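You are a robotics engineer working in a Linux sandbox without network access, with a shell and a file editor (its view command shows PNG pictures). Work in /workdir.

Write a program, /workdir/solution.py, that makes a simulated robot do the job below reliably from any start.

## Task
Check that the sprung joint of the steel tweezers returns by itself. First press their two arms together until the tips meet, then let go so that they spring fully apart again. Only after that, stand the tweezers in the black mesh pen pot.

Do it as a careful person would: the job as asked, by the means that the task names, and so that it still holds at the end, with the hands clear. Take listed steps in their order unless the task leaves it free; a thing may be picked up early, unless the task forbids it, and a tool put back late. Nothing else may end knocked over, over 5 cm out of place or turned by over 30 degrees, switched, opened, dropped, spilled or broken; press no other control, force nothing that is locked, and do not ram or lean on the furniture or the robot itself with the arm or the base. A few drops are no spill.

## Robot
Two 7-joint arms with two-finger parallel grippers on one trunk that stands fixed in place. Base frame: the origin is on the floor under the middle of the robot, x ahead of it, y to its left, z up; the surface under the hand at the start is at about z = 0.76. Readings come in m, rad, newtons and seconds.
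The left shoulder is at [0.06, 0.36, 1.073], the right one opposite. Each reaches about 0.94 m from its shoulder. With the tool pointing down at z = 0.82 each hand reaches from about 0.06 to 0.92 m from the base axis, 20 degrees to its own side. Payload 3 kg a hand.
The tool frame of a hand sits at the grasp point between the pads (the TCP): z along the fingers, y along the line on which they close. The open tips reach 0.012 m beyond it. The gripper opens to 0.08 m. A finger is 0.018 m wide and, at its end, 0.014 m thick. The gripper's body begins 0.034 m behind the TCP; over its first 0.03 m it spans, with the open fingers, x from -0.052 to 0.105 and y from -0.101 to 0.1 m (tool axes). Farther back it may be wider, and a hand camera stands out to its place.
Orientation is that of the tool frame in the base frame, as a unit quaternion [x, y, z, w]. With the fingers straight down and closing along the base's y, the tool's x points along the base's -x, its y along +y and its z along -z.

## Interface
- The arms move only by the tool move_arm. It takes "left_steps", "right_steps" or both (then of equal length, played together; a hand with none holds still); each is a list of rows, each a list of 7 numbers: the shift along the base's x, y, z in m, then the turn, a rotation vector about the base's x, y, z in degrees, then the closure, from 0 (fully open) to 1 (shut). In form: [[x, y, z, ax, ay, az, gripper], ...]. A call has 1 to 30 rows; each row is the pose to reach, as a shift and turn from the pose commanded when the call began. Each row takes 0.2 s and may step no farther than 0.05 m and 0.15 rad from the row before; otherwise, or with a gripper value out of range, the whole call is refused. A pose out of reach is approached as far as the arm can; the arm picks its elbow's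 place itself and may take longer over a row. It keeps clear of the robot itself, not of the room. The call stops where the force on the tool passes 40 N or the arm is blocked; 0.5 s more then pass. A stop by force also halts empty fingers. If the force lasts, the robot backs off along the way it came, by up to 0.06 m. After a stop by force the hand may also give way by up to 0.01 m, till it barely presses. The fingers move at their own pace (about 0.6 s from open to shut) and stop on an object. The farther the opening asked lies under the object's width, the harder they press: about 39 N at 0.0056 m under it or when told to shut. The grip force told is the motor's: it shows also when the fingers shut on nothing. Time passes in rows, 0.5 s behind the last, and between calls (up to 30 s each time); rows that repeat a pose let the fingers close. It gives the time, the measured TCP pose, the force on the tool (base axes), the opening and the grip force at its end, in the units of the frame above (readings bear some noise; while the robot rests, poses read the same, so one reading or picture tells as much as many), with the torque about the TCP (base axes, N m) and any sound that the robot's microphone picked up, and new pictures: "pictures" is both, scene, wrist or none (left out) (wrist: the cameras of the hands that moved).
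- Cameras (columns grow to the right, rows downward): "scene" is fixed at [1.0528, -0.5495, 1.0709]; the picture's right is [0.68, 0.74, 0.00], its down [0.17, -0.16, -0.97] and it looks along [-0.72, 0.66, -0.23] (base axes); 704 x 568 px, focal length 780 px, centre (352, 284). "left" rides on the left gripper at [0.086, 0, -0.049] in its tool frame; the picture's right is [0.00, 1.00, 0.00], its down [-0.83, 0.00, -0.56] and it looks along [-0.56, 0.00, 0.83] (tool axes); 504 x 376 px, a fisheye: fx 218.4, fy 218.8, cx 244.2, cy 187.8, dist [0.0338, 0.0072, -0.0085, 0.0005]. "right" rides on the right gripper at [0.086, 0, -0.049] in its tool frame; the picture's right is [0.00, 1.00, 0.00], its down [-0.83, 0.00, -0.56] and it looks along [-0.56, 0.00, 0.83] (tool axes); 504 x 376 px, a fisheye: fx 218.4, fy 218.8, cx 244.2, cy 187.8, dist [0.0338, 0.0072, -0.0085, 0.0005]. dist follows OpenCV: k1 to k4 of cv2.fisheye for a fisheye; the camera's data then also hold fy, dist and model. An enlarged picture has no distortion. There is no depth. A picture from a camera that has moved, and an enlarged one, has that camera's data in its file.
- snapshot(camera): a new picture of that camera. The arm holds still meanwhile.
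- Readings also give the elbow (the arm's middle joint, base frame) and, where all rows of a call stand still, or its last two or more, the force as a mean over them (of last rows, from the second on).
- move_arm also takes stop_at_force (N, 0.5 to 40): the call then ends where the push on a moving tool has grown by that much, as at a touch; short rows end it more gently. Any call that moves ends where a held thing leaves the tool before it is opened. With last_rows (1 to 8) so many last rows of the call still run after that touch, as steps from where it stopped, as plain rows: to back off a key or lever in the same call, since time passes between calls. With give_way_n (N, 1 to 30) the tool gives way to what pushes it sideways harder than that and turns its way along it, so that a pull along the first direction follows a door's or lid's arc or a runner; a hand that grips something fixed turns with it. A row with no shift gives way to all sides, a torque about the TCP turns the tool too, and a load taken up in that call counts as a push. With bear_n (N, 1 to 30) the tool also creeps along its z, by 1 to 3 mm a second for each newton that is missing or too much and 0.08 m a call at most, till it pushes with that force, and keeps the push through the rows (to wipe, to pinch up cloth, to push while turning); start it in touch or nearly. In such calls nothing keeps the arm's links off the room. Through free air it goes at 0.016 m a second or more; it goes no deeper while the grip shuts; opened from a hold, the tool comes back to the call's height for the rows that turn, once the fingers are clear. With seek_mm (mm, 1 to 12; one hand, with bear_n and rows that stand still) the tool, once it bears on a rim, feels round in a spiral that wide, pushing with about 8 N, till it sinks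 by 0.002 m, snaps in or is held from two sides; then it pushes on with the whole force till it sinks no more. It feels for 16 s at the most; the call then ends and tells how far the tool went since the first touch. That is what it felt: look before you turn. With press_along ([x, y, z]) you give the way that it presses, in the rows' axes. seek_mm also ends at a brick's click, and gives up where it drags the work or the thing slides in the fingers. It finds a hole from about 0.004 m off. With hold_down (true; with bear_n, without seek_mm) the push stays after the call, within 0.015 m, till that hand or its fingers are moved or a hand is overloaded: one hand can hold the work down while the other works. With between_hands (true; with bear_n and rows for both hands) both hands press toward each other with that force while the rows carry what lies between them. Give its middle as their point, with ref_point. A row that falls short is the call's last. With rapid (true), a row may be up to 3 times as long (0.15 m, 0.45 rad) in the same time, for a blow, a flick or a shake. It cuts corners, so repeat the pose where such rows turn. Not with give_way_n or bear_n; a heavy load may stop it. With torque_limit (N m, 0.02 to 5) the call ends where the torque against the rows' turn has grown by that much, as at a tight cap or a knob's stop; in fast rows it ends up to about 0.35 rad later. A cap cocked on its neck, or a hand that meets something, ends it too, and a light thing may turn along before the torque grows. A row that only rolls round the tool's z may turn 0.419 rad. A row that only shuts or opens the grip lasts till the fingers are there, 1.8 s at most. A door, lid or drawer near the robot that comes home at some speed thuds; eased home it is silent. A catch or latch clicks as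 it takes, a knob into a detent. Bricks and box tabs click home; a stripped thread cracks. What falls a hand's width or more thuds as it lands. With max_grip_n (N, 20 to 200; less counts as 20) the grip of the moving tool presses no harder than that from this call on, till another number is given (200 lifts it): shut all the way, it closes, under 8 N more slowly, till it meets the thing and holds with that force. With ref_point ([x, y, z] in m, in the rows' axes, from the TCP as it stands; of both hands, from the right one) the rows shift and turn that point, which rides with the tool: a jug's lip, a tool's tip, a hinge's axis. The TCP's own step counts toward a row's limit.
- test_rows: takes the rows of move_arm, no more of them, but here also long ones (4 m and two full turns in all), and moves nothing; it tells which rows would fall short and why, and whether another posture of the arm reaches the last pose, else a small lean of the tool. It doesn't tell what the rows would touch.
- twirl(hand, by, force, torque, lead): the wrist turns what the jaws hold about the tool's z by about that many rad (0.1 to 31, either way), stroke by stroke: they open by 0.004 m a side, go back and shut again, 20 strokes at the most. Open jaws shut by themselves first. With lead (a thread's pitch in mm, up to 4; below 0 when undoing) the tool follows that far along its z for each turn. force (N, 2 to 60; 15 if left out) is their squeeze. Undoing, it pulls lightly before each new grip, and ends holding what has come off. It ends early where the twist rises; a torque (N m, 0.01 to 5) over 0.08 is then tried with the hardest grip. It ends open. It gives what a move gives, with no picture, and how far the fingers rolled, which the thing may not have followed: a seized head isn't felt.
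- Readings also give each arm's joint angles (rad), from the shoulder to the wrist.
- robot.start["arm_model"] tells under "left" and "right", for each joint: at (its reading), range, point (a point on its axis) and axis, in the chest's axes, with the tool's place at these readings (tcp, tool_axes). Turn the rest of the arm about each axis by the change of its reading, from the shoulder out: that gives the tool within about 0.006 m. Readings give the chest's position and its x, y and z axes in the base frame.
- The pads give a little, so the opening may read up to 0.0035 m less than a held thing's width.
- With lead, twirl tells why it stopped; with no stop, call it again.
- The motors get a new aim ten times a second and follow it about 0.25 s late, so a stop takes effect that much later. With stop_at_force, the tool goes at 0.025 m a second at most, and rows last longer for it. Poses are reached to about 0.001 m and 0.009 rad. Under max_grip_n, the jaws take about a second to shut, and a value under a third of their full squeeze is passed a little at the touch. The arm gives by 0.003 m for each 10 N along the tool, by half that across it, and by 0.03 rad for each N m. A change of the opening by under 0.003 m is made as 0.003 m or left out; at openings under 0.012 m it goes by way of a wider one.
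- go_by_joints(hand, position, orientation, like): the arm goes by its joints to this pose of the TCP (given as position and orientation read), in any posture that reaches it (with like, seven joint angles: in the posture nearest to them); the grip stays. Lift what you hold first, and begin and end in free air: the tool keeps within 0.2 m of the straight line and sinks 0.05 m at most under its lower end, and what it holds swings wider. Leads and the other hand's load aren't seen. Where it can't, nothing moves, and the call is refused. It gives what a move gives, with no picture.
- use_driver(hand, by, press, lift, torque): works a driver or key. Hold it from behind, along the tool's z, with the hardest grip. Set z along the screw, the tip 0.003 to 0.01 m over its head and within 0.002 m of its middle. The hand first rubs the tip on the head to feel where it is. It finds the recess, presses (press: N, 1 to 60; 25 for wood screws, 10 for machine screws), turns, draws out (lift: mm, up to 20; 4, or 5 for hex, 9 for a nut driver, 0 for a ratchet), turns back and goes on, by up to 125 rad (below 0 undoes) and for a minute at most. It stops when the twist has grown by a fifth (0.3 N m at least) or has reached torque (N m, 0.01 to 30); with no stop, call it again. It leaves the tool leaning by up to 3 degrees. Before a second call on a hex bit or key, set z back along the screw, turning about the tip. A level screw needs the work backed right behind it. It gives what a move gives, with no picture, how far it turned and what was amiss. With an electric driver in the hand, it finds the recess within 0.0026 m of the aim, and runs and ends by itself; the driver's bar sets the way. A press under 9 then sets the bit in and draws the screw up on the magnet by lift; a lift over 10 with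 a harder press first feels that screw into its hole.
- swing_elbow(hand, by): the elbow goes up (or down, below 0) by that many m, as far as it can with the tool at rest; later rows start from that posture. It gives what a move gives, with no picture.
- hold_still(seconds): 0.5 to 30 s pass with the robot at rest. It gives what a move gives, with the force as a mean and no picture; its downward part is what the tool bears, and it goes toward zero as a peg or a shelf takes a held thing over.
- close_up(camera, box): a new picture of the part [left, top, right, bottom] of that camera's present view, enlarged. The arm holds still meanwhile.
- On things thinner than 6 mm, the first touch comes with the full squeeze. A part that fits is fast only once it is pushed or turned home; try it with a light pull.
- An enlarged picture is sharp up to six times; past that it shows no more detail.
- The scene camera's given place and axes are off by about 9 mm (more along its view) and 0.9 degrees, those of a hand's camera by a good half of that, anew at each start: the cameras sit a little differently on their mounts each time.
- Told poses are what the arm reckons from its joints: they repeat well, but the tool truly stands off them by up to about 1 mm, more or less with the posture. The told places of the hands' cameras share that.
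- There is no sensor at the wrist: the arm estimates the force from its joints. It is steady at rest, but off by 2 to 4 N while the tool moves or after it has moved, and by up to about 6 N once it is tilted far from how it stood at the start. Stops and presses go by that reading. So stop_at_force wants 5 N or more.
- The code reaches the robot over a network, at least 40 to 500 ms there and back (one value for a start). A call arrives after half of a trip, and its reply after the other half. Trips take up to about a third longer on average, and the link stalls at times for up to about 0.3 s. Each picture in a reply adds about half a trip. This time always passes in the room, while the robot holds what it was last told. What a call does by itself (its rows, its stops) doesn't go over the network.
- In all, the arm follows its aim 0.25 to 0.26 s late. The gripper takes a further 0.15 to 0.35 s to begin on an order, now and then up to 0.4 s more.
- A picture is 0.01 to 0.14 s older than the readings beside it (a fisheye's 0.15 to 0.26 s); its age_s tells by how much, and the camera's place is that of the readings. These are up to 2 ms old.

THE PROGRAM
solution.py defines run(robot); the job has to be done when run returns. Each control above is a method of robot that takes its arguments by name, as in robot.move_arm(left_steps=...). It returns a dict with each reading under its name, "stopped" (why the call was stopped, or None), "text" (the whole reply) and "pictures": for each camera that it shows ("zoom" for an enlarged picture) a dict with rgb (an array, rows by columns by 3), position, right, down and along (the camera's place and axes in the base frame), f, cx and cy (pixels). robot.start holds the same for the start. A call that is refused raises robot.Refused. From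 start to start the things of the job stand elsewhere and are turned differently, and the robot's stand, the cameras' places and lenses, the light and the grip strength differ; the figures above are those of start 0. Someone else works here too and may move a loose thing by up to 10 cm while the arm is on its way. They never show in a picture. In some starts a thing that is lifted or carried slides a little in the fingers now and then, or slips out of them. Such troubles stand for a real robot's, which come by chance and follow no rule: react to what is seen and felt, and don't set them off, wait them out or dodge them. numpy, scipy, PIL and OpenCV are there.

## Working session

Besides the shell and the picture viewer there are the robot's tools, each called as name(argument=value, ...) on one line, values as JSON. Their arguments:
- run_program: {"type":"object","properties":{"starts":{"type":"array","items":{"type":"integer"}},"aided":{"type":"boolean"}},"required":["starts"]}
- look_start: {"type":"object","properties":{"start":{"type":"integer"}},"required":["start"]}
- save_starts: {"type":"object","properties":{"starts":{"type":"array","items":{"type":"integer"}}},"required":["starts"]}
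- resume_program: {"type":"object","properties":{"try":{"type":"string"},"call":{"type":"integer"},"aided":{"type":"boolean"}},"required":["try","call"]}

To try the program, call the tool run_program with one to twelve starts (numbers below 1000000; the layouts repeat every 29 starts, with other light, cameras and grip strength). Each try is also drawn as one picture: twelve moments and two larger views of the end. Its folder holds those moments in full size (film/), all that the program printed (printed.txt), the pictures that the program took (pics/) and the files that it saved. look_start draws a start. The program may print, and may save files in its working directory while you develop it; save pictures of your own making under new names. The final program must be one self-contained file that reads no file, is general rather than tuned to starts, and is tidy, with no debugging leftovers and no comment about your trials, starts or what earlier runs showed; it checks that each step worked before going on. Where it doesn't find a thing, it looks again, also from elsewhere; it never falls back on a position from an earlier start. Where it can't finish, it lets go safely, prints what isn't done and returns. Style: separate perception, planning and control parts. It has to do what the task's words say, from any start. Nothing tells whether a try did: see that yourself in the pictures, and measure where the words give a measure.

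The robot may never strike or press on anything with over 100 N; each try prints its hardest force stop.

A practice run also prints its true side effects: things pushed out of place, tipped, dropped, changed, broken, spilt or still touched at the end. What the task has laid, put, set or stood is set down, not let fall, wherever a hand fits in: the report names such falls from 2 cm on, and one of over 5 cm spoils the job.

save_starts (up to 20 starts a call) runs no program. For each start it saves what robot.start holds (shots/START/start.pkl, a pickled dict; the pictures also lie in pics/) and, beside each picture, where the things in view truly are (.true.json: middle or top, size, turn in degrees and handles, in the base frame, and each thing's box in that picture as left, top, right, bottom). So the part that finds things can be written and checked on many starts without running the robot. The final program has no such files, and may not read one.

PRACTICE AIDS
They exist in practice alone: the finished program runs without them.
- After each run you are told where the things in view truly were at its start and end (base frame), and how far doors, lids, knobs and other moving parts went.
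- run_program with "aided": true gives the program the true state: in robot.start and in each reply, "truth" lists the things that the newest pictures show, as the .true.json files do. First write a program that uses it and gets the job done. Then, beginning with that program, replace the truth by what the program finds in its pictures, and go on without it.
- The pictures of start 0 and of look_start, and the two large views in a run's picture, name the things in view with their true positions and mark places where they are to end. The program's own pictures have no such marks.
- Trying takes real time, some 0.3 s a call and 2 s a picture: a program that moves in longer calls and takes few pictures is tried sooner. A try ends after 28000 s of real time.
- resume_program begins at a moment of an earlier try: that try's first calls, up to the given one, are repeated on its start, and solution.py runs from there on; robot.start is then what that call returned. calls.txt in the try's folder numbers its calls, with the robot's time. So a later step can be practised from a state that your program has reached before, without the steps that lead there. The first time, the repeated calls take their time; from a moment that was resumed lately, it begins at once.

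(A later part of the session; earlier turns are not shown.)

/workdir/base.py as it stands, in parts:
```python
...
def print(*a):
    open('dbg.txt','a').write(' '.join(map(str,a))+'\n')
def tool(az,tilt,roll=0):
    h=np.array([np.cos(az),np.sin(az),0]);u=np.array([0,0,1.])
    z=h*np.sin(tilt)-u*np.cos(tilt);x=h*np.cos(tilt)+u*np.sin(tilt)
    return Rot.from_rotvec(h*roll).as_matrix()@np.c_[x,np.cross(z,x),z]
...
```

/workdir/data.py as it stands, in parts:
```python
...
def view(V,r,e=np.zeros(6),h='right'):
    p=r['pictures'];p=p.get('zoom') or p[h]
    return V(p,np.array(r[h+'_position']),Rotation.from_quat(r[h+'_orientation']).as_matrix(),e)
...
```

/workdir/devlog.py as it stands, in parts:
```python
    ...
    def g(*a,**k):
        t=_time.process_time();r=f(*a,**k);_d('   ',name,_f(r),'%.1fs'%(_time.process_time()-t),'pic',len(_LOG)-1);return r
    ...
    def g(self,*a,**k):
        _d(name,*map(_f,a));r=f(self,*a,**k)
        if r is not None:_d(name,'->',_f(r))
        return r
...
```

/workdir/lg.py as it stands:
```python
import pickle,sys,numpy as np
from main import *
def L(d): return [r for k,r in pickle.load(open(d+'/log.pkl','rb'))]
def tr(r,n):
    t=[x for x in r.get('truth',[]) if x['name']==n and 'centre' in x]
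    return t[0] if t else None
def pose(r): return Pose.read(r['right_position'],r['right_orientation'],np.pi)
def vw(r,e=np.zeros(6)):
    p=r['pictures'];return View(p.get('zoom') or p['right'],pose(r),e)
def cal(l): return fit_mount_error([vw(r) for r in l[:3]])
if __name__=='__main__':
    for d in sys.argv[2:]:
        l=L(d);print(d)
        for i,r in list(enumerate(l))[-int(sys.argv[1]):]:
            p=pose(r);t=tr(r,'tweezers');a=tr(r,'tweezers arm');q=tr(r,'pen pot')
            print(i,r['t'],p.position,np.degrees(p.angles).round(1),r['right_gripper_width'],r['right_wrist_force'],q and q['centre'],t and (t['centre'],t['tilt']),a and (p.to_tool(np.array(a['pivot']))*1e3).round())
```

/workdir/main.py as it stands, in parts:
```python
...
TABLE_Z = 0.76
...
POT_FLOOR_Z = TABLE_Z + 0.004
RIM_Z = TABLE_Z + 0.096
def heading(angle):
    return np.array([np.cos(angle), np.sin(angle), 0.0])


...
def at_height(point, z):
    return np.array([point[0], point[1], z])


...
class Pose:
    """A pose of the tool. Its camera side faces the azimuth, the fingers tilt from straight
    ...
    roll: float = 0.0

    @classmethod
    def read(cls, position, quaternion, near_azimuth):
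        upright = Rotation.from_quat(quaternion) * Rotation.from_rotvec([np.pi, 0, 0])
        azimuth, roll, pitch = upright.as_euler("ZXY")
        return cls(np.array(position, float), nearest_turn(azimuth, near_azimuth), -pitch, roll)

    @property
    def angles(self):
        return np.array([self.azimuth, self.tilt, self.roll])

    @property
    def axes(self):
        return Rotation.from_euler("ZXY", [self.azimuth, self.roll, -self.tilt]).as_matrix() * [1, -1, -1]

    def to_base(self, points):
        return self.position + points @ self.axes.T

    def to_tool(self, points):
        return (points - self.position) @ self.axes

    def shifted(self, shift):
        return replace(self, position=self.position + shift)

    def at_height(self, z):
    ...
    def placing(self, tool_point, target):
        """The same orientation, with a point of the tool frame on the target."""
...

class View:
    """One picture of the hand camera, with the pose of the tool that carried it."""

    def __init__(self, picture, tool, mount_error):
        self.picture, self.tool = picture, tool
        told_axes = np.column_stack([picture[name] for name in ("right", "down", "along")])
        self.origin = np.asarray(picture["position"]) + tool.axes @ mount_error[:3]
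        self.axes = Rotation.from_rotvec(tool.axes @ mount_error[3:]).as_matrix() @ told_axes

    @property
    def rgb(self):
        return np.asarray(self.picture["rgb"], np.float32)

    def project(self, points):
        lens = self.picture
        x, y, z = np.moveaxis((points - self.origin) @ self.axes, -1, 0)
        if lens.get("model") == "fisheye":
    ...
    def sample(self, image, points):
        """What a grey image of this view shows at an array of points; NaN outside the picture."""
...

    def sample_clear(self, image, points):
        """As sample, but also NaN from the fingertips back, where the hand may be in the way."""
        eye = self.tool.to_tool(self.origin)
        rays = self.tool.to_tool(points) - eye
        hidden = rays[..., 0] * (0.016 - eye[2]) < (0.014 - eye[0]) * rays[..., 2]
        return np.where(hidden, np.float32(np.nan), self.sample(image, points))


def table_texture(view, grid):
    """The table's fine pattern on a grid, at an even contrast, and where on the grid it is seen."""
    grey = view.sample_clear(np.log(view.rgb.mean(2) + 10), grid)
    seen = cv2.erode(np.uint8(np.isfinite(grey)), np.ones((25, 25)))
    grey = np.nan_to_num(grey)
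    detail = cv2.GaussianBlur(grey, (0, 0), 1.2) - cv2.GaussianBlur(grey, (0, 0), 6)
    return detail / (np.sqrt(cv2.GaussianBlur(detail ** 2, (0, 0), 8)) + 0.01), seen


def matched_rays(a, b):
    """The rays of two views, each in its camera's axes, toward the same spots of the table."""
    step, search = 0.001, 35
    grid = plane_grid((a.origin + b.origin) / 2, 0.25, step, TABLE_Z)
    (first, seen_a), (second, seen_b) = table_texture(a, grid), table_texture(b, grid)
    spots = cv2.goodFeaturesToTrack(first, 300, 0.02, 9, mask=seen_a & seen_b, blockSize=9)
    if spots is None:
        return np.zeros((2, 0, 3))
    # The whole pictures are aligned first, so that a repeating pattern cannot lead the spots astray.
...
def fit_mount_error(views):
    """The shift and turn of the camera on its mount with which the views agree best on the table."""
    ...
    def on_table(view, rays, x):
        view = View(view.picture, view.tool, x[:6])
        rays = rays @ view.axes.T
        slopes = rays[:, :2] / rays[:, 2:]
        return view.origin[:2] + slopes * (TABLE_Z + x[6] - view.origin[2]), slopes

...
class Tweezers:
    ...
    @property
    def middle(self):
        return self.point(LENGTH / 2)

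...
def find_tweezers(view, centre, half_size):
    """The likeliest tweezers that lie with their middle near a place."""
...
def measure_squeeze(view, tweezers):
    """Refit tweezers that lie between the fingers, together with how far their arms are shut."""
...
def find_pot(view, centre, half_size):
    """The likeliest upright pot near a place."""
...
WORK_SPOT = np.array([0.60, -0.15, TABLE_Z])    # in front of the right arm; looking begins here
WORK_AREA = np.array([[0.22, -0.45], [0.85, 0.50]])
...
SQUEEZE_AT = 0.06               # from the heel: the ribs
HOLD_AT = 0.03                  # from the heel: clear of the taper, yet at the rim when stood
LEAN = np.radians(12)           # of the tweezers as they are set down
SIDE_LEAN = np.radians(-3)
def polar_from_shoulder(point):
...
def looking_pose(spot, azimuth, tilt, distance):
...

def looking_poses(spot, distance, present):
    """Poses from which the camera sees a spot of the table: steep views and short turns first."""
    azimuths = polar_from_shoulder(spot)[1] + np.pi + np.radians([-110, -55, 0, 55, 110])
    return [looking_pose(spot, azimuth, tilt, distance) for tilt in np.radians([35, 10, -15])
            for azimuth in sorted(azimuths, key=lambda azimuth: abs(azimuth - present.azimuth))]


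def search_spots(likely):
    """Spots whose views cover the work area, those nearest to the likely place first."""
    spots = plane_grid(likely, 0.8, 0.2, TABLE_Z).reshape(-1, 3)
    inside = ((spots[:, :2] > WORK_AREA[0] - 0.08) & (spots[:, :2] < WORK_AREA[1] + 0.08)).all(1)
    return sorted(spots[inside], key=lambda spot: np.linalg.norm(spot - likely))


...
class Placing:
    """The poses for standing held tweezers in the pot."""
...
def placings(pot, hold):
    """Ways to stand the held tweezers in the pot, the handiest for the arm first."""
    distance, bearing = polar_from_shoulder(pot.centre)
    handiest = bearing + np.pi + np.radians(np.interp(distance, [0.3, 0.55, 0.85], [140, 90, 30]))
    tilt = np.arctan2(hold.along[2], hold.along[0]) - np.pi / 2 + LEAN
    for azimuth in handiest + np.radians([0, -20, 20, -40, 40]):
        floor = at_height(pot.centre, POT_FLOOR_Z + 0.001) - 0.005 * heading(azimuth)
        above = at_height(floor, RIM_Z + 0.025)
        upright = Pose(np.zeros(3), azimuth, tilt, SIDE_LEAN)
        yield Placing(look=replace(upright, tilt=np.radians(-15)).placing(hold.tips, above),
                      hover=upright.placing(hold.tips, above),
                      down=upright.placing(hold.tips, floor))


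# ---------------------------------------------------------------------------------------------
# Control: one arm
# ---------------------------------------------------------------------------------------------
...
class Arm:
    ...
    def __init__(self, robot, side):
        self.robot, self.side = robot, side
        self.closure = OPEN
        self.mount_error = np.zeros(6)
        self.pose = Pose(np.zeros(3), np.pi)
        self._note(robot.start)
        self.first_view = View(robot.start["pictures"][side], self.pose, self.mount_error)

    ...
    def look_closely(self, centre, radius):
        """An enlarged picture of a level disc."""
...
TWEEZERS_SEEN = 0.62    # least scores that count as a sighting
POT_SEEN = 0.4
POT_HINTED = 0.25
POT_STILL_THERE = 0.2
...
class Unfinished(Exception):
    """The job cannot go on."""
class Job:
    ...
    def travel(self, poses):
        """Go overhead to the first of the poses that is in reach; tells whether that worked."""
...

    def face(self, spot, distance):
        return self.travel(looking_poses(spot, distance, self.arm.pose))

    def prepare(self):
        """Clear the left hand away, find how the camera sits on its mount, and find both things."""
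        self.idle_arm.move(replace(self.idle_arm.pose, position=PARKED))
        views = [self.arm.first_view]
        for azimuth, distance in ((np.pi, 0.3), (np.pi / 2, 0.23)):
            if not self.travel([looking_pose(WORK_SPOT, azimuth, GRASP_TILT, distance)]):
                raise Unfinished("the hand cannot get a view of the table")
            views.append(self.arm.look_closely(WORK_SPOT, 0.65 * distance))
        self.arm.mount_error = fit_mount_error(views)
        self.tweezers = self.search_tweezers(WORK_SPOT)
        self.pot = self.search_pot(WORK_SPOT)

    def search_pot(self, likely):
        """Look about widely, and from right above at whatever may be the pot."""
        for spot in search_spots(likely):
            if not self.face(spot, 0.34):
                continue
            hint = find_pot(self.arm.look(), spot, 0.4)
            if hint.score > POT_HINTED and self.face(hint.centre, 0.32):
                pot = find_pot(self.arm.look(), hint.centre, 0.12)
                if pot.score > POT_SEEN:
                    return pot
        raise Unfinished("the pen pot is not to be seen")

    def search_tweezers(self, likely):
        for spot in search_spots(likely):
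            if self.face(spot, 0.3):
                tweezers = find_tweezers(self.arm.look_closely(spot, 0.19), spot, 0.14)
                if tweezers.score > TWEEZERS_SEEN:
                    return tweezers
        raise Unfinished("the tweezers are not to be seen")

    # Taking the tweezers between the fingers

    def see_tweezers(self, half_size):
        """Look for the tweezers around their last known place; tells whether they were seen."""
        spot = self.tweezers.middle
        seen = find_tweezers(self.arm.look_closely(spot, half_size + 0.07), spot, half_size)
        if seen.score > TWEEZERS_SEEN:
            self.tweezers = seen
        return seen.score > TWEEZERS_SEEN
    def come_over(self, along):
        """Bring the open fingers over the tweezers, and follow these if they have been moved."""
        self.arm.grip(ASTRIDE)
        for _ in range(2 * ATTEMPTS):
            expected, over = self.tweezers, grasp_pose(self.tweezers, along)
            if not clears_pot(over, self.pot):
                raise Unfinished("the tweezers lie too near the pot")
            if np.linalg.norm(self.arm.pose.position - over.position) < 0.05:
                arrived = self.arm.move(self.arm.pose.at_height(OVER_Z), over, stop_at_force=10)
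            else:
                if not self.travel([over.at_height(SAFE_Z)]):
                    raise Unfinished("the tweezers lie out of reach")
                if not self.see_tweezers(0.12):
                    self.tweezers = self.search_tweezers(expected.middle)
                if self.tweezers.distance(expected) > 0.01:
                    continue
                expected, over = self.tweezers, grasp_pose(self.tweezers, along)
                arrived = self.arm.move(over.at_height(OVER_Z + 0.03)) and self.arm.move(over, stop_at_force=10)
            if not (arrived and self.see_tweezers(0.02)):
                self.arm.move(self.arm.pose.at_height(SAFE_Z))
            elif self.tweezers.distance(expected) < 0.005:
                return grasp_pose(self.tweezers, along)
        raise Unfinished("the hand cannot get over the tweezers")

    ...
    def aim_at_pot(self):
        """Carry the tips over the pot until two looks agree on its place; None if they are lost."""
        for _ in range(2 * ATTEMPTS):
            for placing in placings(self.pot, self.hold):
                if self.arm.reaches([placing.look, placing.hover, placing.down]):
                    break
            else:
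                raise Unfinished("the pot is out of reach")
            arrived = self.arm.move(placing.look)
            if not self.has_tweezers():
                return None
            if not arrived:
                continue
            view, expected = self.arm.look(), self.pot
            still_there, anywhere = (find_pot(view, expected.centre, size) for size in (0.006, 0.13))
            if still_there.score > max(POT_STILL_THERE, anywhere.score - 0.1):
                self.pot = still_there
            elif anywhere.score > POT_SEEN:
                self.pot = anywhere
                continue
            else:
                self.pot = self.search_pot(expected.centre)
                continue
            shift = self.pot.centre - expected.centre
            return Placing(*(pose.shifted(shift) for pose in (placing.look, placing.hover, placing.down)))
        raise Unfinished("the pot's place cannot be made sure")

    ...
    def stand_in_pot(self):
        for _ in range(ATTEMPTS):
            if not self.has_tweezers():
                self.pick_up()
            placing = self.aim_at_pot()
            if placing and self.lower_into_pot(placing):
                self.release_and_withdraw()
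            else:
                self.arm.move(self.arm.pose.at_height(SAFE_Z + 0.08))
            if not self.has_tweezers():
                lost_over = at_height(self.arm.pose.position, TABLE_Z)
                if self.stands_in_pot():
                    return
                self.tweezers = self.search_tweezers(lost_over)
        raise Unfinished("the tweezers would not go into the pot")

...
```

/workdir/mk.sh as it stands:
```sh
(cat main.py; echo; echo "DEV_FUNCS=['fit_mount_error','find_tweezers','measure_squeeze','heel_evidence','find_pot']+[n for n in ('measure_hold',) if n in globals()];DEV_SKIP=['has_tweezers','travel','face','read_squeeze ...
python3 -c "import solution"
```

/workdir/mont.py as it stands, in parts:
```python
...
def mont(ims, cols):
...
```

```bash
cd /workdir && python3 - <<'EOF'
s=open('main.py').read()
def rep(a,b):
    global s
    assert s.count(a)==1,(s.count(a),a)
    s=s.replace(a,b)
def between(a,b,new):
    global s
    i=s.index(a);j=s.index(b,i);s=s[:i]+new+s[j:]
between('class View:','    @property\n    def rgb','''class View:
    """A picture and the place it was taken from."""

    def __init__(self, picture):
        self.picture = picture
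        self.origin = np.asarray(picture["position"])
        self.axes = np.column_stack([picture[name] for name in ("right", "down", "along")])

''')
between('    def sample_clear','def table_texture','''    def sample_clear(self, image, points):
        """As sample, but also NaN where the camera's own carrier may be in the way."""
        return np.where(self.hides(points), np.float32(np.nan), self.sample(image, points))

    def hides(self, points):
        return False


class HandView(View):
    """A picture of a hand camera, with the pose of the tool and the error of the camera's mount."""

    def __init__(self, picture, tool, mount_error):
        super().__init__(picture)
        self.tool = tool
        self.origin = self.origin + tool.axes @ mount_error[:3]
        self.axes = Rotation.from_rotvec(tool.axes @ mount_error[3:]).as_matrix() @ self.axes

    def hides(self, points):
        """Whether the rays to these points pass the fingertips or behind them."""
        eye = self.tool.to_tool(self.origin)
        rays = self.tool.to_tool(points) - eye
        return rays[..., 0] * (0.016 - eye[2]) < (0.014 - eye[0]) * rays[..., 2]


''')
s=s.replace('view = View(view.picture','view = HandView(view.picture').replace('self.first_view = View(','self.first_view = HandView(').replace('return View(','return HandView(')
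between('def looking_poses','def search_spots','''def looking_poses(spot, distance):
    """Poses from which the camera sees a spot from above, leaning away from the robot's dark stand."""
    inward = polar_from_shoulder(spot)[1] + np.pi
    return [looking_pose(spot, inward + aside, tilt, distance)
            for tilt in np.radians([15, 0, -15]) for aside in np.radians([0, -55, 55])]


''')
between('        floor = at_height(pot.centre, POT_FLOOR_Z + 0.001)','\n\n# ----','''        upright = Pose(np.zeros(3), azimuth, tilt, SIDE_LEAN)
        tips_below = -upright.to_base(hold.tips)[2]
        middle = pot.centre - 0.006 * heading(azimuth)
        down = upright.shifted(at_height(middle, POT_FLOOR_Z + 0.001 + tips_below))
        hover = down.at_height(RIM_Z + 0.025 + tips_below)
        look = replace(upright, tilt=np.radians(-15)).placing(hold.tips, hover.to_base(hold.tips))
        yield Placing(look, hover, down)
''')
rep('HOLD_AT = 0.03  ','HOLD_AT = 0.028 ')
between('    def face(self','    def prepare','')
rep('''        self.tweezers = self.search_tweezers(WORK_SPOT)
        self.pot = self.search_pot(WORK_SPOT)
''','''        self.search_pot()
        self.search_tweezers(WORK_SPOT)
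''')
between('    def search_pot','    # Taking the tweezers','''    def search(self, name, find, likely, hinted, seen):
        """Look over the table spot by spot, and once more from right above at anything promising."""
        for spot in search_spots(likely):
            for _ in range(2):
                if not self.travel(looking_poses(spot, 0.31)):
                    break
                found = find(spot)
                if found.score > seen:
                    return found
                if found.score < hinted:
                    break
                spot = at_height(found.centre, TABLE_Z)
        raise Unfinished(f"the {name} cannot be found")

    def search_pot(self):
        scene = View(self.arm.robot.snapshot(camera="scene")["pictures"]["scene"])
        likely = find_pot(scene, WORK_AREA.mean(0), 0.48).centre
        self.pot = self.search("pen pot", lambda spot: find_pot(self.arm.look(), spot, 0.2),
                               likely, POT_HINTED, POT_SEEN)

    def search_tweezers(self, likely):
        self.tweezers = self.search("tweezers", lambda spot: find_tweezers(self.arm.look_closely(spot, 0.19), spot, 0.14),
                                    likely, TWEEZERS_HINTED, TWEEZERS_SEEN)

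''')
rep('self.tweezers = self.search_tweezers(expected.middle)','self.search_tweezers(expected.middle)')
rep('self.pot = self.search_pot(expected.centre)','self.search_pot()')
rep('self.tweezers = self.search_tweezers(lost_over)','self.search_tweezers(lost_over)')
rep('POT_SEEN = 0.4\n','TWEEZERS_HINTED = 0.4\nPOT_SEEN = 0.4\n')
s=s.replace('def middle(self)','def centre(self)').replace('.middle','.centre')
open('main.py','w').write(s)
for f in ('lg.py','t7.py'):
    t=open(f).read().replace('return View(','return HandView(');open(f,'w').write(t)
EOF
sed -i "s/'travel','face',/'travel','search',/" mk.sh; sh mk.sh
```

```text
(no output)
```

run_program(starts=[101,202,303,404,505,606])

```text
start 101: the program ran to its end; ended at 88 s after 56 calls; force stops 0; side effects: none; picture: runs/010_start101/film.png
truly, at the start (base frame, m): tweezers arm middle [0.591, -0.166, 0.767], turned to -0.0 degrees (shut 0.0, open 4.0); tweezers middle [0.584, -0.156, 0.767], turned 0.0 degrees; pen pot top [0.318, -0.005, 0.764], turned 157.0 degrees; glue gun switch middle [0.765, 0.008, 0.788], slid to -0.0 (shut 0.0, open 0.006); plastic grass tuft middle [0.677, -0.017, 0.769], turned -102.0 degrees; glue gun trigger middle [0.806, 0.029, 0.776], turned to -0.0 degrees (shut 0.0, open 20.0); glue gun middle [0.796, 0.02, 0.776], turned -90.0 degrees; glue gun cord middle [0.829, 0.029, 0.774]; plywood disc middle [0.55, -0.35, 0.763], turned -50.0 degrees; glue stick in the gun middle [0.824, -0.045, 0.774], slid to -0.0 (shut 0.0, open 0.045); plywood disc middle [0.68, -0.35, 0.763], turned -90.0 degrees; hard rubber glue board middle [0.59, -0.16, 0.761], turned -88.0 degrees; bulb tester switch middle [0.795, -0.34, 0.785], turned to -11.0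 degrees (shut -11.0, open 11.0); pen pot middle [0.318, -0.005, 0.809], turned 157.0 degrees; wide craft stick middle [0.613, 0.513, 0.761], turned -23.0 degrees; sooted dead bulb middle [1.085, 0.177, 0.828], turned -90.0 degrees
truly, at the end (base frame, m): tweezers arm middle [0.307, -0.009, 0.823], turned to -0.0 degrees (shut 0.0, open 4.0); tweezers middle [0.316, -0.006, 0.815], turned -121.0 degrees; pen pot top [0.318, -0.005, 0.764], turned 157.0 degrees; pen pot middle [0.318, -0.005, 0.809], turned 157.0 degrees; hard rubber glue board middle [0.59, -0.16, 0.761], turned -88.0 degrees
truly, parts that move: tweezers arm turns from 0 (shut) to 4 (open) degrees: -0 at the start, -0 to 4.1 on the way, -0 at the end; glue gun switch slides from 0 (shut) to 6 (open) mm: -0 at the start, -0 to -0 on the way, -0 at the end; glue gun trigger turns from 0 (shut) to 20 (open) degrees: -0 at the start, -0 to -0 on the way, -0 at the end; glue stick in the gun slides from 0 (shut) to 45 (open) mm: -0 at the start, -0 to -0 on the way, -0 at the end; bulb tester switch turns from -11 (shut) to 11 (open) degrees: -11 at the start, -11 to -11 on the way, -11 at the end
Done: the tips met and sprang apart, and the tweezers stand in the pot.

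start 202: the program ran to its end; ended at 84 s after 59 calls; force stops 0; side effects: none; picture: runs/010_start202/film.png
truly, at the start (base frame, m): tweezers arm middle [0.591, -0.066, 0.767], turned to -0.0 degrees (shut 0.0, open 4.0); tweezers middle [0.584, -0.056, 0.767], turned 0.0 degrees; pen pot top [0.529, 0.224, 0.764], turned 146.0 degrees; pen pot middle [0.529, 0.224, 0.809], turned 146.0 degrees; plywood disc middle [0.68, -0.25, 0.763], turned -90.0 degrees; plywood disc middle [0.55, -0.25, 0.763], turned -50.0 degrees; bulb tester switch middle [0.795, -0.24, 0.785], turned to -11.0 degrees (shut -11.0, open 11.0); plastic grass tuft middle [0.677, 0.083, 0.769], turned -102.0 degrees; hard rubber glue board middle [0.59, -0.06, 0.761], turned -88.0 degrees; glue gun switch middle [0.765, 0.108, 0.788], slid to -0.0 (shut 0.0, open 0.006); bulb tester cord middle [0.948, -0.262, 0.808]; glue gun trigger middle [0.806, 0.129, 0.776], turned to -0.0 degrees (shut 0.0, open 20.0); glue gun middle [0.796, 0.12, 0.776], turned -90.0 degrees; glue gun cord middle [0.829, 0.129, 0.774]; glue stick in the gun middle [0.824, 0.055, 0.774], slid to -0.0 (shut 0.0, open 0.045)
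truly, at the end (base frame, m): tweezers arm middle [0.517, 0.246, 0.832], turned to -0.0 degrees (shut 0.0, open 4.0); tweezers middle [0.527, 0.244, 0.825], turned -172.0 degrees; pen pot top [0.529, 0.224, 0.764], turned 146.0 degrees; pen pot middle [0.529, 0.224, 0.809], turned 146.0 degrees; wood chip middle [0.628, 0.292, 0.761], turned -90.0 degrees; plastic grass tuft middle [0.677, 0.083, 0.769], turned -102.0 degrees; glue gun switch middle [0.765, 0.108, 0.788], slid to -0.0 (shut 0.0, open 0.006); glue gun trigger middle [0.806, 0.129, 0.776], turned to -0.0 degrees (shut 0.0, open 20.0); glue gun middle [0.796, 0.12, 0.776], turned -90.0 degrees; hard rubber glue board middle [0.59, -0.06, 0.761], turned -88.0 degrees; glue gun cord middle [0.829, 0.129, 0.774]; glue stick in the gun middle [0.824, 0.055, 0.774], slid to -0.0 (shut 0.0, open 0.045); wide craft stick middle [0.613, 0.613, 0.761], turned -23.0 degrees
truly, parts that move: tweezers arm turns from 0 (shut) to 4 (open) degrees: -0 at the start, -0 to 4.1 on the way, -0 at the end; bulb tester switch turns from -11 (shut) to 11 (open) degrees: -11 at the start, -11 to -11 on the way, -11 at the end; glue gun switch slides from 0 (shut) to 6 (open) mm: -0 at the start, -0 to -0 on the way, -0 at the end; glue gun trigger turns from 0 (shut) to 20 (open) degrees: -0 at the start, -0 to -0 on the way, -0 at the end; glue stick in the gun slides from 0 (shut) to 45 (open) mm: -0 at the start, -0 to -0 on the way, -0 at the end; socket box switch turns from -11 (shut) to 11 (open) degrees: 11 at the start, 11 to 11 on the way, 11 at the end
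Done: the tips met and sprang apart, and the tweezers stand in the pot.

start 303: the program ran to its end; ended at 95 s after 56 calls; force stops 0; side effects: none; picture: runs/010_start303/film.png
truly, at the start (base frame, m): tweezers arm middle [0.591, -0.216, 0.767], turned to -0.0 degrees (shut 0.0, open 4.0); tweezers middle [0.584, -0.206, 0.767], turned 0.0 degrees; pen pot top [0.481, 0.179, 0.764], turned 64.0 degrees; plywood disc middle [0.55, -0.4, 0.763], turned -50.0 degrees; pen pot middle [0.481, 0.179, 0.809], turned 64.0 degrees; hard rubber glue board middle [0.59, -0.21, 0.761], turned -88.0 degrees; plywood disc middle [0.68, -0.4, 0.763], turned -90.0 degrees; wood chip middle [0.672, 0.127, 0.761], turned -90.0 degrees; bulb tester switch middle [0.795, -0.39, 0.785], turned to -11.0 degrees (shut -11.0, open 11.0); plastic grass tuft middle [0.677, -0.067, 0.769], turned -102.0 degrees
truly, at the end (base frame, m): tweezers arm middle [0.473, 0.192, 0.823], turned to -0.0 degrees (shut 0.0, open 4.0); tweezers middle [0.481, 0.184, 0.82], turned 139.0 degrees; pen pot top [0.481, 0.179, 0.764], turned 64.0 degrees; pen pot middle [0.481, 0.179, 0.809], turned 64.0 degrees; wood chip middle [0.672, 0.127, 0.761], turned -90.0 degrees; wide craft stick middle [0.613, 0.463, 0.761], turned -23.0 degrees; plastic grass tuft middle [0.677, -0.067, 0.769], turned -102.0 degrees
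truly, parts that move: tweezers arm turns from 0 (shut) to 4 (open) degrees: -0 at the start, -0 to 4.1 on the way, -0 at the end; bulb tester switch turns from -11 (shut) to 11 (open) degrees: -11 at the start, -11 to -11 on the way, -11 at the end; glue stick in the gun slides from 0 (shut) to 45 (open) mm: -0 at the start, -0 to -0 on the way, -0 at the end; glue gun trigger turns from 0 (shut) to 20 (open) degrees: -0 at the start, -0 to -0 on the way, -0 at the end; glue gun switch slides from 0 (shut) to 6 (open) mm: -0 at the start, -0 to -0 on the way, -0 at the end
Done: the tips met and sprang apart, and the tweezers stand in the pot.

start 404: the program ran to its end; ended at 91 s after 62 calls; force stops 0; side effects: none; picture: runs/010_start404/film.png
truly, at the start (base frame, m): tweezers arm middle [0.591, -0.166, 0.767], turned to -0.0 degrees (shut 0.0, open 4.0); tweezers middle [0.584, -0.156, 0.767], turned 0.0 degrees; pen pot top [0.502, 0.275, 0.764], turned 126.0 degrees; pen pot middle [0.502, 0.275, 0.809], turned 126.0 degrees; plastic grass tuft middle [0.677, -0.017, 0.769], turned -102.0 degrees; plywood disc middle [0.68, -0.35, 0.763], turned -90.0 degrees; plywood disc middle [0.55, -0.35, 0.763], turned -50.0 degrees; bulb tester switch middle [0.795, -0.34, 0.785], turned to -11.0 degrees (shut -11.0, open 11.0); hard rubber glue board middle [0.59, -0.16, 0.761], turned -88.0 degrees; glue gun trigger middle [0.806, 0.029, 0.776], turned to -0.0 degrees (shut 0.0, open 20.0); glue gun middle [0.796, 0.02, 0.776], turned -90.0 degrees; glue gun cord middle [0.829, 0.029, 0.774]; glue stick in the gun middle [0.824, -0.045, 0.774], slid to -0.0 (shut 0.0, open 0.045); bulb tester cord middle [0.948, -0.362, 0.808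]; wide craft stick middle [0.613, 0.513, 0.761], turned -23.0 degrees
truly, at the end (base frame, m): tweezers arm middle [0.494, 0.281, 0.823], turned to -0.0 degrees (shut 0.0, open 4.0); tweezers middle [0.502, 0.277, 0.815], turned -169.0 degrees; pen pot top [0.502, 0.275, 0.764], turned 126.0 degrees; pen pot middle [0.502, 0.275, 0.809], turned 126.0 degrees; wood chip middle [0.672, 0.177, 0.761], turned -90.0 degrees; wide craft stick middle [0.613, 0.513, 0.761], turned -23.0 degrees; plastic grass tuft middle [0.677, -0.017, 0.769], turned -102.0 degrees; glue gun trigger middle [0.806, 0.029, 0.776], turned to -0.0 degrees (shut 0.0, open 20.0)
truly, parts that move: tweezers arm turns from 0 (shut) to 4 (open) degrees: -0 at the start, -0 to 4.1 on the way, -0 at the end; bulb tester switch turns from -11 (shut) to 11 (open) degrees: -11 at the start, -11 to -11 on the way, -11 at the end; glue gun trigger turns from 0 (shut) to 20 (open) degrees: -0 at the start, -0 to -0 on the way, -0 at the end; glue stick in the gun slides from 0 (shut) to 45 (open) mm: -0 at the start, -0 to -0 on the way, -0 at the end; socket box switch turns from -11 (shut) to 11 (open) degrees: 11 at the start, 11 to 11 on the way, 11 at the end; glue gun switch slides from 0 (shut) to 6 (open) mm: -0 at the start, -0 to -0 on the way, -0 at the end
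Done: the tips met and sprang apart, and the tweezers stand in the pot.

start 505: the program ran to its end; ended at 90 s after 58 calls; force stops 0; side effects: none; picture: runs/010_start505/film.png
truly, at the start (base frame, m): tweezers arm middle [0.591, -0.066, 0.767], turned to -0.0 degrees (shut 0.0, open 4.0); tweezers middle [0.584, -0.056, 0.767], turned 0.0 degrees; pen pot top [0.384, 0.284, 0.764], turned 99.0 degrees; plywood disc middle [0.55, -0.25, 0.763], turned -50.0 degrees; pen pot middle [0.384, 0.284, 0.809], turned 99.0 degrees; plywood disc middle [0.68, -0.25, 0.763], turned -90.0 degrees; plastic grass tuft middle [0.677, 0.083, 0.769], turned -102.0 degrees; bulb tester switch middle [0.794, -0.24, 0.785], turned to -11.0 degrees (shut -11.0, open 11.0); hard rubber glue board middle [0.59, -0.06, 0.761], turned -88.0 degrees; glue gun switch middle [0.765, 0.108, 0.788], slid to -0.0 (shut 0.0, open 0.006); glue gun trigger middle [0.806, 0.129, 0.776], turned to -0.0 degrees (shut 0.0, open 20.0); glue gun middle [0.796, 0.12, 0.776], turned -90.0 degrees; glue gun cord middle [0.829, 0.128, 0.774]; glue stick in the gun middle [0.824, 0.055, 0.774], slid to -0.0 (shut 0.0, open 0.045); bulb tester cord middle [0.948, -0.262, 0.808]
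truly, at the end (base frame, m): tweezers arm middle [0.365, 0.301, 0.831], turned to -0.0 degrees (shut 0.0, open 4.0); tweezers middle [0.374, 0.296, 0.825], turned 158.0 degrees; pen pot top [0.384, 0.284, 0.764], turned 99.0 degrees; pen pot middle [0.384, 0.284, 0.809], turned 99.0 degrees; wood chip middle [0.672, 0.276, 0.761], turned -90.0 degrees; plastic grass tuft middle [0.677, 0.083, 0.769], turned -102.0 degrees; wide craft stick middle [0.614, 0.613, 0.761], turned -23.0 degrees
truly, parts that move: tweezers arm turns from 0 (shut) to 4 (open) degrees: -0 at the start, -0 to 4.1 on the way, -0 at the end; bulb tester switch turns from -11 (shut) to 11 (open) degrees: -11 at the start, -11 to -11 on the way, -11 at the end; glue gun switch slides from 0 (shut) to 6 (open) mm: -0 at the start, -0 to -0 on the way, -0 at the end; glue gun trigger turns from 0 (shut) to 20 (open) degrees: -0 at the start, -0 to -0 on the way, -0 at the end; glue stick in the gun slides from 0 (shut) to 45 (open) mm: -0 at the start, -0 to -0 on the way, -0 at the end; socket box switch turns from -11 (shut) to 11 (open) degrees: 11 at the start, 11 to 11 on the way, 11 at the end
Done: the tips met and sprang apart, and the tweezers stand in the pot.

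start 606: the program ran to its end; ended at 89 s after 58 calls; force stops 0; side effects: none; picture: runs/010_start606/film.png
truly, at the start (base frame, m): tweezers arm middle [0.591, -0.166, 0.767], turned to -0.0 degrees (shut 0.0, open 4.0); tweezers middle [0.584, -0.156, 0.767], turned 0.0 degrees; pen pot top [0.298, -0.077, 0.764], turned 66.0 degrees; pen pot middle [0.298, -0.077, 0.809], turned 66.0 degrees; plywood disc middle [0.55, -0.35, 0.763], turned -50.0 degrees; plywood disc middle [0.68, -0.35, 0.763], turned -90.0 degrees; hard rubber glue board middle [0.59, -0.16, 0.761], turned -88.0 degrees; plastic grass tuft middle [0.677, -0.017, 0.769], turned -102.0 degrees; bulb tester switch middle [0.795, -0.34, 0.785], turned to -11.0 degrees (shut -11.0, open 11.0)
truly, at the end (base frame, m): tweezers arm middle [0.284, -0.076, 0.823], turned to -0.0 degrees (shut 0.0, open 4.0); tweezers middle [0.295, -0.079, 0.82], turned 154.0 degrees; pen pot top [0.298, -0.077, 0.764], turned 66.0 degrees; pen pot middle [0.298, -0.077, 0.809], turned 66.0 degrees; hard rubber glue board middle [0.59, -0.16, 0.761], turned -88.0 degrees
truly, parts that move: tweezers arm turns from 0 (shut) to 4 (open) degrees: -0 at the start, -0 to 4.1 on the way, -0 at the end; bulb tester switch turns from -11 (shut) to 11 (open) degrees: -11 at the start, -11 to -11 on the way, -11 at the end; glue stick in the gun slides from 0 (shut) to 45 (open) mm: -0 at the start, -0 to -0 on the way, -0 at the end; glue gun trigger turns from 0 (shut) to 20 (open) degrees: -0 at the start, -0 to -0 on the way, -0 at the end; glue gun switch slides from 0 (shut) to 6 (open) mm: -0 at the start, -0 to -0 on the way, -0 at the end
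Done: the tips met and sprang apart, and the tweezers stand in the pot.
```

```bash
cd /workdir && cat > pv.py <<'EOF'
import sys,cv2,numpy as np
from PIL import Image
from mont import mont
from lg import L
out=sys.argv[1];cols=int(sys.argv[2]);W=int(sys.argv[3]);idx=[int(i) for i in sys.argv[4].split(',')];ims=[]
for d in sys.argv[5:]:
    l=L(d)
    for i in idx:
        if i>=len(l): continue
        im=list(l[i]['pictures'].values())[0]['rgb'];s=W/max(im.shape[:2])
        im=cv2.resize(im,None,fx=s,fy=s,interpolation=cv2.INTER_AREA if s<1 else cv2.INTER_CUBIC)
        cv2.putText(im,'%s #%d'%(d.split('start')[-1],i%len(l)),(5,15),0,0.5,(255,255,0),1);ims.append(im)
Image.fromarray(mont(ims,cols)).save(out)
EOF
python3 pv.py v/a.png 6 280 -3,-1 runs/010_*; python3 lg.py 3 runs/010_* | grep -A1 runs | grep -v runs | grep -v '^--' | cut -c1-100; grep -h "heel_ev\|measure_sq" runs/010_*/dbg.txt | awk '{printf "%s ", ($2=="heel_evidence")? "H"$3"\n" : $(NF-4) $(NF-3)}'
```

```text
15 78.3 [ 0.3098 -0.0026  0.8607] [346.4 -43.   -3.1] 0.0078 [0.9, 0.0, 0.4] None None None
15 74.3 [0.5285 0.23   0.861 ] [281.5 -43.2  -3.1] 0.0072 [1.2, -2.0, 2.9] None None None
15 83.4 [0.4785 0.1857 0.8611] [295.6 -43.4  -3.3] 0.0076 [4.7, -1.1, 0.3] None None None
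15 80.5 [0.5007 0.2808 0.8614] [281.1 -43.3  -2.6] 0.0073 [-2.7, 1.1, 2.0] None None None
15 79.0 [0.3813 0.2893 0.8633] [299.3 -43.3  -3.1] 0.0076 [0.0, -1.1, 1.1] None None None
16 79.6 [ 0.2968 -0.0755  0.8682] [355.1 -43.3  -3.2] 0.0072 [-1.6, -2.4, 0.2] None None None
sc0.84sq-0.02) sc0.64sq0.90) sc0.85sq-0.02) sc0.99sq-0.02) sc0.81sq0.91) H0.853
 sc0.87sq-0.06) sc0.66sq0.90) sc0.87sq-0.07) sc0.99sq-0.04) sc0.81sq0.90) H0.995
 sc0.84sq-0.07) sc0.66sq0.88) sc0.85sq-0.05) sc0.99sq-0.06) sc0.79sq0.89) H1.073
 sc0.86sq-0.04) sc0.67sq0.91) sc0.86sq-0.07) sc0.99sq-0.06) sc0.82sq0.92) H1.008
 sc0.87sq-0.08) sc0.71sq0.95) sc0.88sq-0.03) sc0.99sq-0.07) sc0.81sq0.94) H1.108
 sc0.83sq-0.24) sc0.73sq0.88) sc0.83sq-0.24) sc0.91sq-0.18) sc0.76sq0.83) H1.183
 
```

View /workdir/v/a.png

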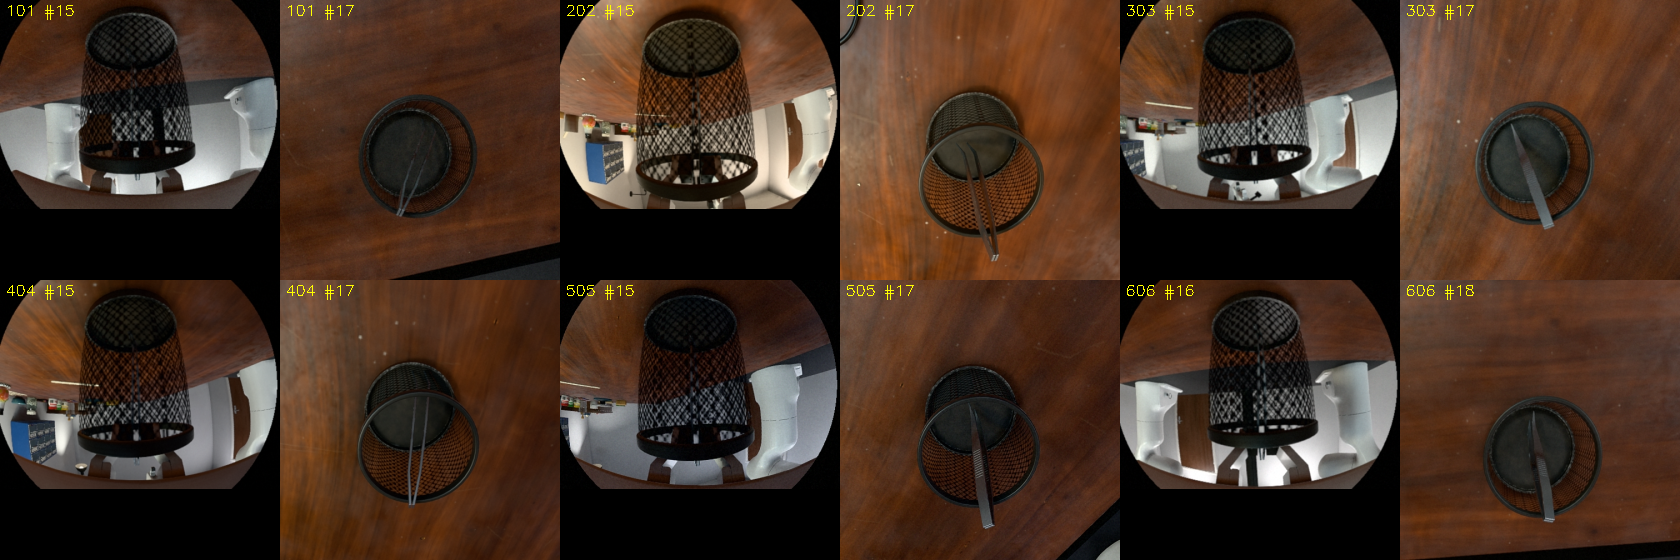

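```bash
cd /workdir && grep -h "fit_mount" runs/010_*/dbg.txt runs/009_*/dbg.txt; grep "find_\|measure\|stop" runs/010_start606/dbg.txt | cut -c1-130 | sed 's/the force on the tool changed.*now//'; python3 pv.py v/a.png 4 420 0,1,2,10 runs/010_start606
```

```text
  11.5     fit_mount_error [-0.5 -0.4 -2.  -0.8 -4.4 -2. ] 0.2s pic 2
  10.3     fit_mount_error [ 3.  -0.2  8.5 10.   6.5 -0.8] 0.2s pic 2
  12.1     fit_mount_error [ 2.9  1.1 -0.1  1.8 -0.8 -0.7] 0.3s pic 2
  11.1     fit_mount_error [ 0.6 -0.2 -0.4 -2.9  0.2  4.9] 0.3s pic 2
  10.5     fit_mount_error [ 2.  -0.3  1.1  1.2  2.5  2. ] 0.3s pic 2
  11.5     fit_mount_error [ 6.9 -6.1 -4.4 -3.1 -3.4 10. ] 0.3s pic 2
  11.1     fit_mount_error [-1.8 -2.2 -1.8 -0.5  4.4  5.2] 0.2s pic 2
  10.8     fit_mount_error [ -1.2   4.2   2.3  -4.6 -15.9  -4.6] 0.2s pic 2
  13.0     fit_mount_error [-5.2 -0.3  3.1  8.9 -0.  -5. ] 0.2s pic 2
  11.5     find_pot POT([270.2 -81.6] sc0.43) 0.4s pic 3
  17.7     find_pot POT([301.3 -76.5] sc0.69) 0.2s pic 4
  21.0     find_tweezers TW([ 578.7 -217.4] az81.5 lie1 sc0.91 sq0.00) 1.1s pic 5
  28.7     find_tweezers TW([ 578.1 -218.3] az81.7 lie1 sc0.87 sq0.00) 0.9s pic 6
  32.7     find_tweezers TW([ 578.9 -217.8] az81.8 lie1 sc0.74 sq0.00) 0.4s pic 7
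  37.7       stop 23 stopped in row 9 (right hand):  
  38.6     measure_squeeze TW([ 580.3 -216.1] az82.6 lie1 sc0.83 sq-0.24) 0.3s pic 8
  42.1     measure_squeeze TW([ 578.8 -218.6] az81.6 lie1 sc0.73 sq0.88) 0.2s pic 9
  44.0     measure_squeeze TW([ 578.9 -218.8] az81.7 lie1 sc0.83 sq-0.24) 0.3s pic 10
  48.9     find_tweezers TW([ 577.8 -224.4] az81.7 lie-1 sc0.87 sq0.00) 0.5s pic 11
  50.6     find_tweezers TW([ 578.1 -225.4] az81.8 lie-1 sc0.87 sq0.00) 0.4s pic 12
  55.8       stop 36 stopped in row 10 (right hand): 
  56.8     measure_squeeze TW([ 578.5 -222.8] az82.1 lie-1 sc0.91 sq-0.18) 0.2s pic 13
  58.9     measure_squeeze TW([ 578.8 -221.6] az82.2 lie-1 sc0.76 sq0.83) 0.3s pic 14
  70.7     find_pot POT([302.5 -76.8] sc0.72) 0.1s pic 15
  70.7     find_pot POT([302.5 -76.8] sc0.72) 0.1s pic 15
  79.6       stop 48 stopped in row 6 (right hand):  
  79.6     find_pot POT([296.  -76.3] sc0.32) 0.1s pic 16
  88.9     find_pot POT([299.3 -76. ] sc0.65) 0.1s pic 18
  88.9     find_pot POT([298.1 -76.9] sc0.70) 0.1s pic 18
```

View /workdir/v/a.png

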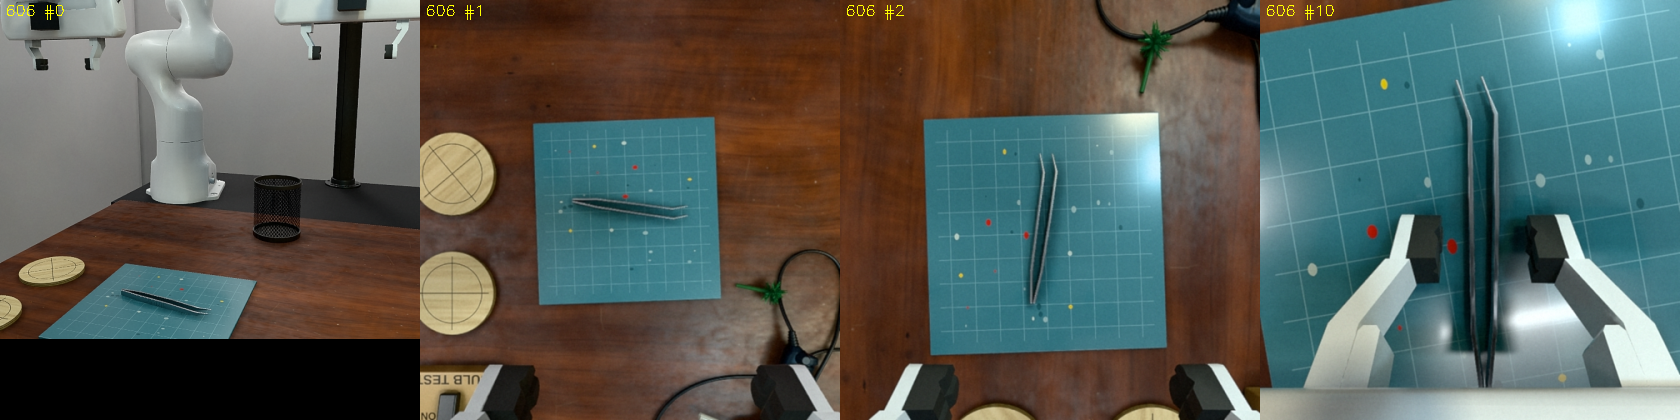

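```bash
cd /workdir && cat > t9.py <<'EOF'
from lg import *; import glob,time,main
np.set_printoptions(suppress=True,linewidth=150)
for d in sorted(glob.glob('runs/010_*')):
    l=L(d);print(d, [pose(l[0]).position])
    for idx in ([0,1,2],[1,2,5,6],[0,1,2,5,6],[0,1,2,5,6,7],[1,2,6,7]):
        vs=[vw(l[i]) for i in idx];t=time.time();e=fit_mount_error(vs);t=time.time()-t
        v=vw(l[8],e);g=find_tweezers(vw(l[7],e),pose(l[7]).position,0.02);m=measure_squeeze(v,g)
        print('  ',idx,(e*1e3).round(1),'depth %.1f'%(e[:3]@[-.56,0,.83]*1e3),'sc %.2f %.2f sq %.2f'%(g.score,m.score,m.squeeze),(g.heel[:2]*1e3).round(1),'%.1fs'%t,[len(matched_rays(a,b)[0]) for a,b in combinations(vs,2)] if len(idx)==6 else '')
EOF
python3 t9.py
```

```text
runs/010_start101 [array([ 0.4848, -0.34  ,  1.0557])]
   [0, 1, 2] [-0.5 -0.4 -2.  -0.8 -4.4 -2. ] depth -1.4 sc 0.92 0.84 sq -0.02 [ 580.8 -216.9] 0.2s 
   [1, 2, 5, 6] [ 0.3 -0.6 -2.1 -5.  -6.6  3.4] depth -1.9 sc 0.92 0.85 sq -0.04 [ 580.  -215.9] 0.4s 
   [0, 1, 2, 5, 6] [ 0.1 -0.5 -2.6 -3.2 -5.5  1.7] depth -2.2 sc 0.92 0.85 sq -0.05 [ 580.2 -216.5] 0.6s 
   [0, 1, 2, 5, 6, 7] [ 0.5 -0.5 -2.3 -3.2 -7.   1.2] depth -2.2 sc 0.92 0.85 sq -0.06 [ 580.1 -218.1] 0.9s [24, 76, 60, 45, 2, 213, 183, 203, 41, 205, 172, 37, 203, 36, 42]
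   [1, 2, 6, 7] [ 0.1 -0.8 -1.4 -5.3 -7.1  3.1] depth -1.2 sc 0.92 0.85 sq -0.01 [ 579.8 -216.2] 0.3s 
runs/010_start202 [array([ 0.6282, -0.2217,  1.0624])]
   [0, 1, 2] [ 3.  -0.2  8.5 10.   6.5 -0.8] depth 5.4 sc 0.79 0.87 sq -0.06 [ 580.9 -118.2] 0.2s 
   [1, 2, 5, 6] [ 3.  -0.2  8.2  9.8  7.4  0.2] depth 5.1 sc 0.79 0.87 sq -0.06 [ 580.8 -118.3] 0.4s 
   [0, 1, 2, 5, 6] [ 3.1  0.   8.7 10.   6.1  0.6] depth 5.5 sc 0.79 0.87 sq -0.03 [ 581.  -117.8] 0.6s 
   [0, 1, 2, 5, 6, 7] [ 2.9  0.   8.7 10.1  6.7  0.7] depth 5.6 sc 0.79 0.87 sq -0.06 [ 581.  -117.7] 1.0s [202, 201, 242, 148, 20, 138, 195, 83, 25, 120, 3, 3, 45, 18, 29]
   [1, 2, 6, 7] [ 0.3 -0.3 11.5  9.6  8.8  0.6] depth 9.4 sc 0.81 0.85 sq 0.00 [ 581.  -116.5] 0.4s 
runs/010_start303 [array([ 0.4734, -0.3462,  1.0317])]
   [0, 1, 2] [ 2.9  1.1 -0.1  1.8 -0.8 -0.7] depth -1.7 sc 0.93 0.84 sq -0.06 [ 580.7 -266.5] 0.2s 
   [1, 2, 5, 6] [ 4.5  1.1 -2.5 -0.9 -1.2  3.7] depth -4.6 sc 0.91 0.85 sq -0.14 [ 579.6 -268.5] 0.3s 
   [0, 1, 2, 5, 6] [ 4.4  1.  -2.4 -2.1 -0.8  5.5] depth -4.4 sc 0.91 0.85 sq -0.11 [ 579.3 -268.4] 0.6s 
   [0, 1, 2, 5, 6, 7] [ 4.3  0.9 -2.3 -2.4 -0.7  5.4] depth -4.3 sc 0.92 0.85 sq -0.12 [ 579.3 -268.3] 0.9s [32, 34, 79, 36, 7, 215, 207, 227, 40, 214, 259, 33, 235, 43, 36]
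   [1, 2, 6, 7] [ 2.4  0.7  0.5 -2.4 -0.9  4.4] depth -0.9 sc 0.93 0.84 sq -0.04 [ 579.7 -266.6] 0.3s 
runs/010_start404 [array([ 0.6232, -0.2992,  1.0583])]
   [0, 1, 2] [ 0.6 -0.2 -0.4 -2.9  0.2  4.9] depth -0.7 sc 0.84 0.86 sq -0.06 [ 579.7 -217.6] 0.2s 
   [1, 2, 5, 6] [-0.4 -0.1  1.  -2.3  0.8  4.5] depth 1.0 sc 0.85 0.86 sq -0.04 [ 580.1 -216.3] 0.3s 
   [0, 1, 2, 5, 6] [ 0.1 -0.4 -0.1 -2.7  1.1  3.6] depth -0.1 sc 0.84 0.86 sq -0.06 [ 579.8 -217.3] 0.5s 
   [0, 1, 2, 5, 6, 7] [ 0.  -0.4 -0.  -2.7  1.3  3.6] depth -0.0 sc 0.84 0.86 sq -0.05 [ 579.8 -217.3] 0.8s [215, 193, 241, 194, 22, 179, 221, 233, 33, 175, 153, 27, 192, 31, 31]
   [1, 2, 6, 7] [-0.9 -0.4  1.6 -3.1  1.3  4.5] depth 1.9 sc 0.85 0.85 sq -0.05 [ 579.9 -215.8] 0.3s 
runs/010_start505 [array([ 0.5735, -0.266 ,  1.0459])]
   [0, 1, 2] [ 2.  -0.3  1.1  1.2  2.5  2. ] depth -0.2 sc 0.82 0.87 sq -0.09 [ 579.6 -119.8] 0.2s 
   [1, 2, 5, 6] [ 1.5 -0.4  1.9  2.9  3.3 -1.6] depth 0.7 sc 0.83 0.87 sq -0.04 [ 580.1 -118.8] 0.4s 
   [0, 1, 2, 5, 6] [ 1.9 -0.8  1.9  1.1  2.  -1.6] depth 0.5 sc 0.83 0.87 sq -0.05 [ 579.8 -118.8] 0.6s 
   [0, 1, 2, 5, 6, 7] [ 1.9 -0.8  1.9  1.2  2.2 -1.6] depth 0.6 sc 0.83 0.87 sq -0.06 [ 579.8 -118.8] 0.9s [86, 131, 102, 82, 15, 172, 150, 106, 45, 166, 23, 1, 68, 28, 41]
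   [1, 2, 6, 7] [-0.4 -0.5  4.5  2.5  3.4 -1.7] depth 4.0 sc 0.84 0.85 sq 0.00 [ 580.5 -115.8] 0.3s 
runs/010_start606 [array([ 0.4429, -0.3799,  1.0556])]
   [0, 1, 2] [ 6.9 -6.1 -4.4 -3.1 -3.4 10. ] depth -7.5 sc 0.74 0.83 sq -0.24 [ 578.9 -217.9] 0.2s 
   [1, 2, 5, 6] [ 5.7 -6.5 -2.   1.  -5.5 -2.7] depth -4.8 sc 0.77 0.84 sq -0.14 [ 580.9 -217.1] 0.3s 
   [0, 1, 2, 5, 6] [ 4.3 -5.8 -0.7  1.2 -3.2  1.8] depth -3.0 sc 0.78 0.84 sq -0.09 [ 581.  -216.5] 0.6s 
   [0, 1, 2, 5, 6, 7] [ 4.8 -5.9 -0.3  0.7 -5.2  1.3] depth -3.0 sc 0.78 0.84 sq -0.11 [ 581.  -216.1] 0.9s [82, 41, 93, 63, 10, 202, 223, 230, 32, 193, 160, 32, 194, 33, 32]
   [1, 2, 6, 7] [ 2.7 -6.7  2.5  0.9 -5.7 -3.2] depth 0.5 sc 0.80 0.83 sq -0.06 [ 579.8 -217.9] 0.3s 
```

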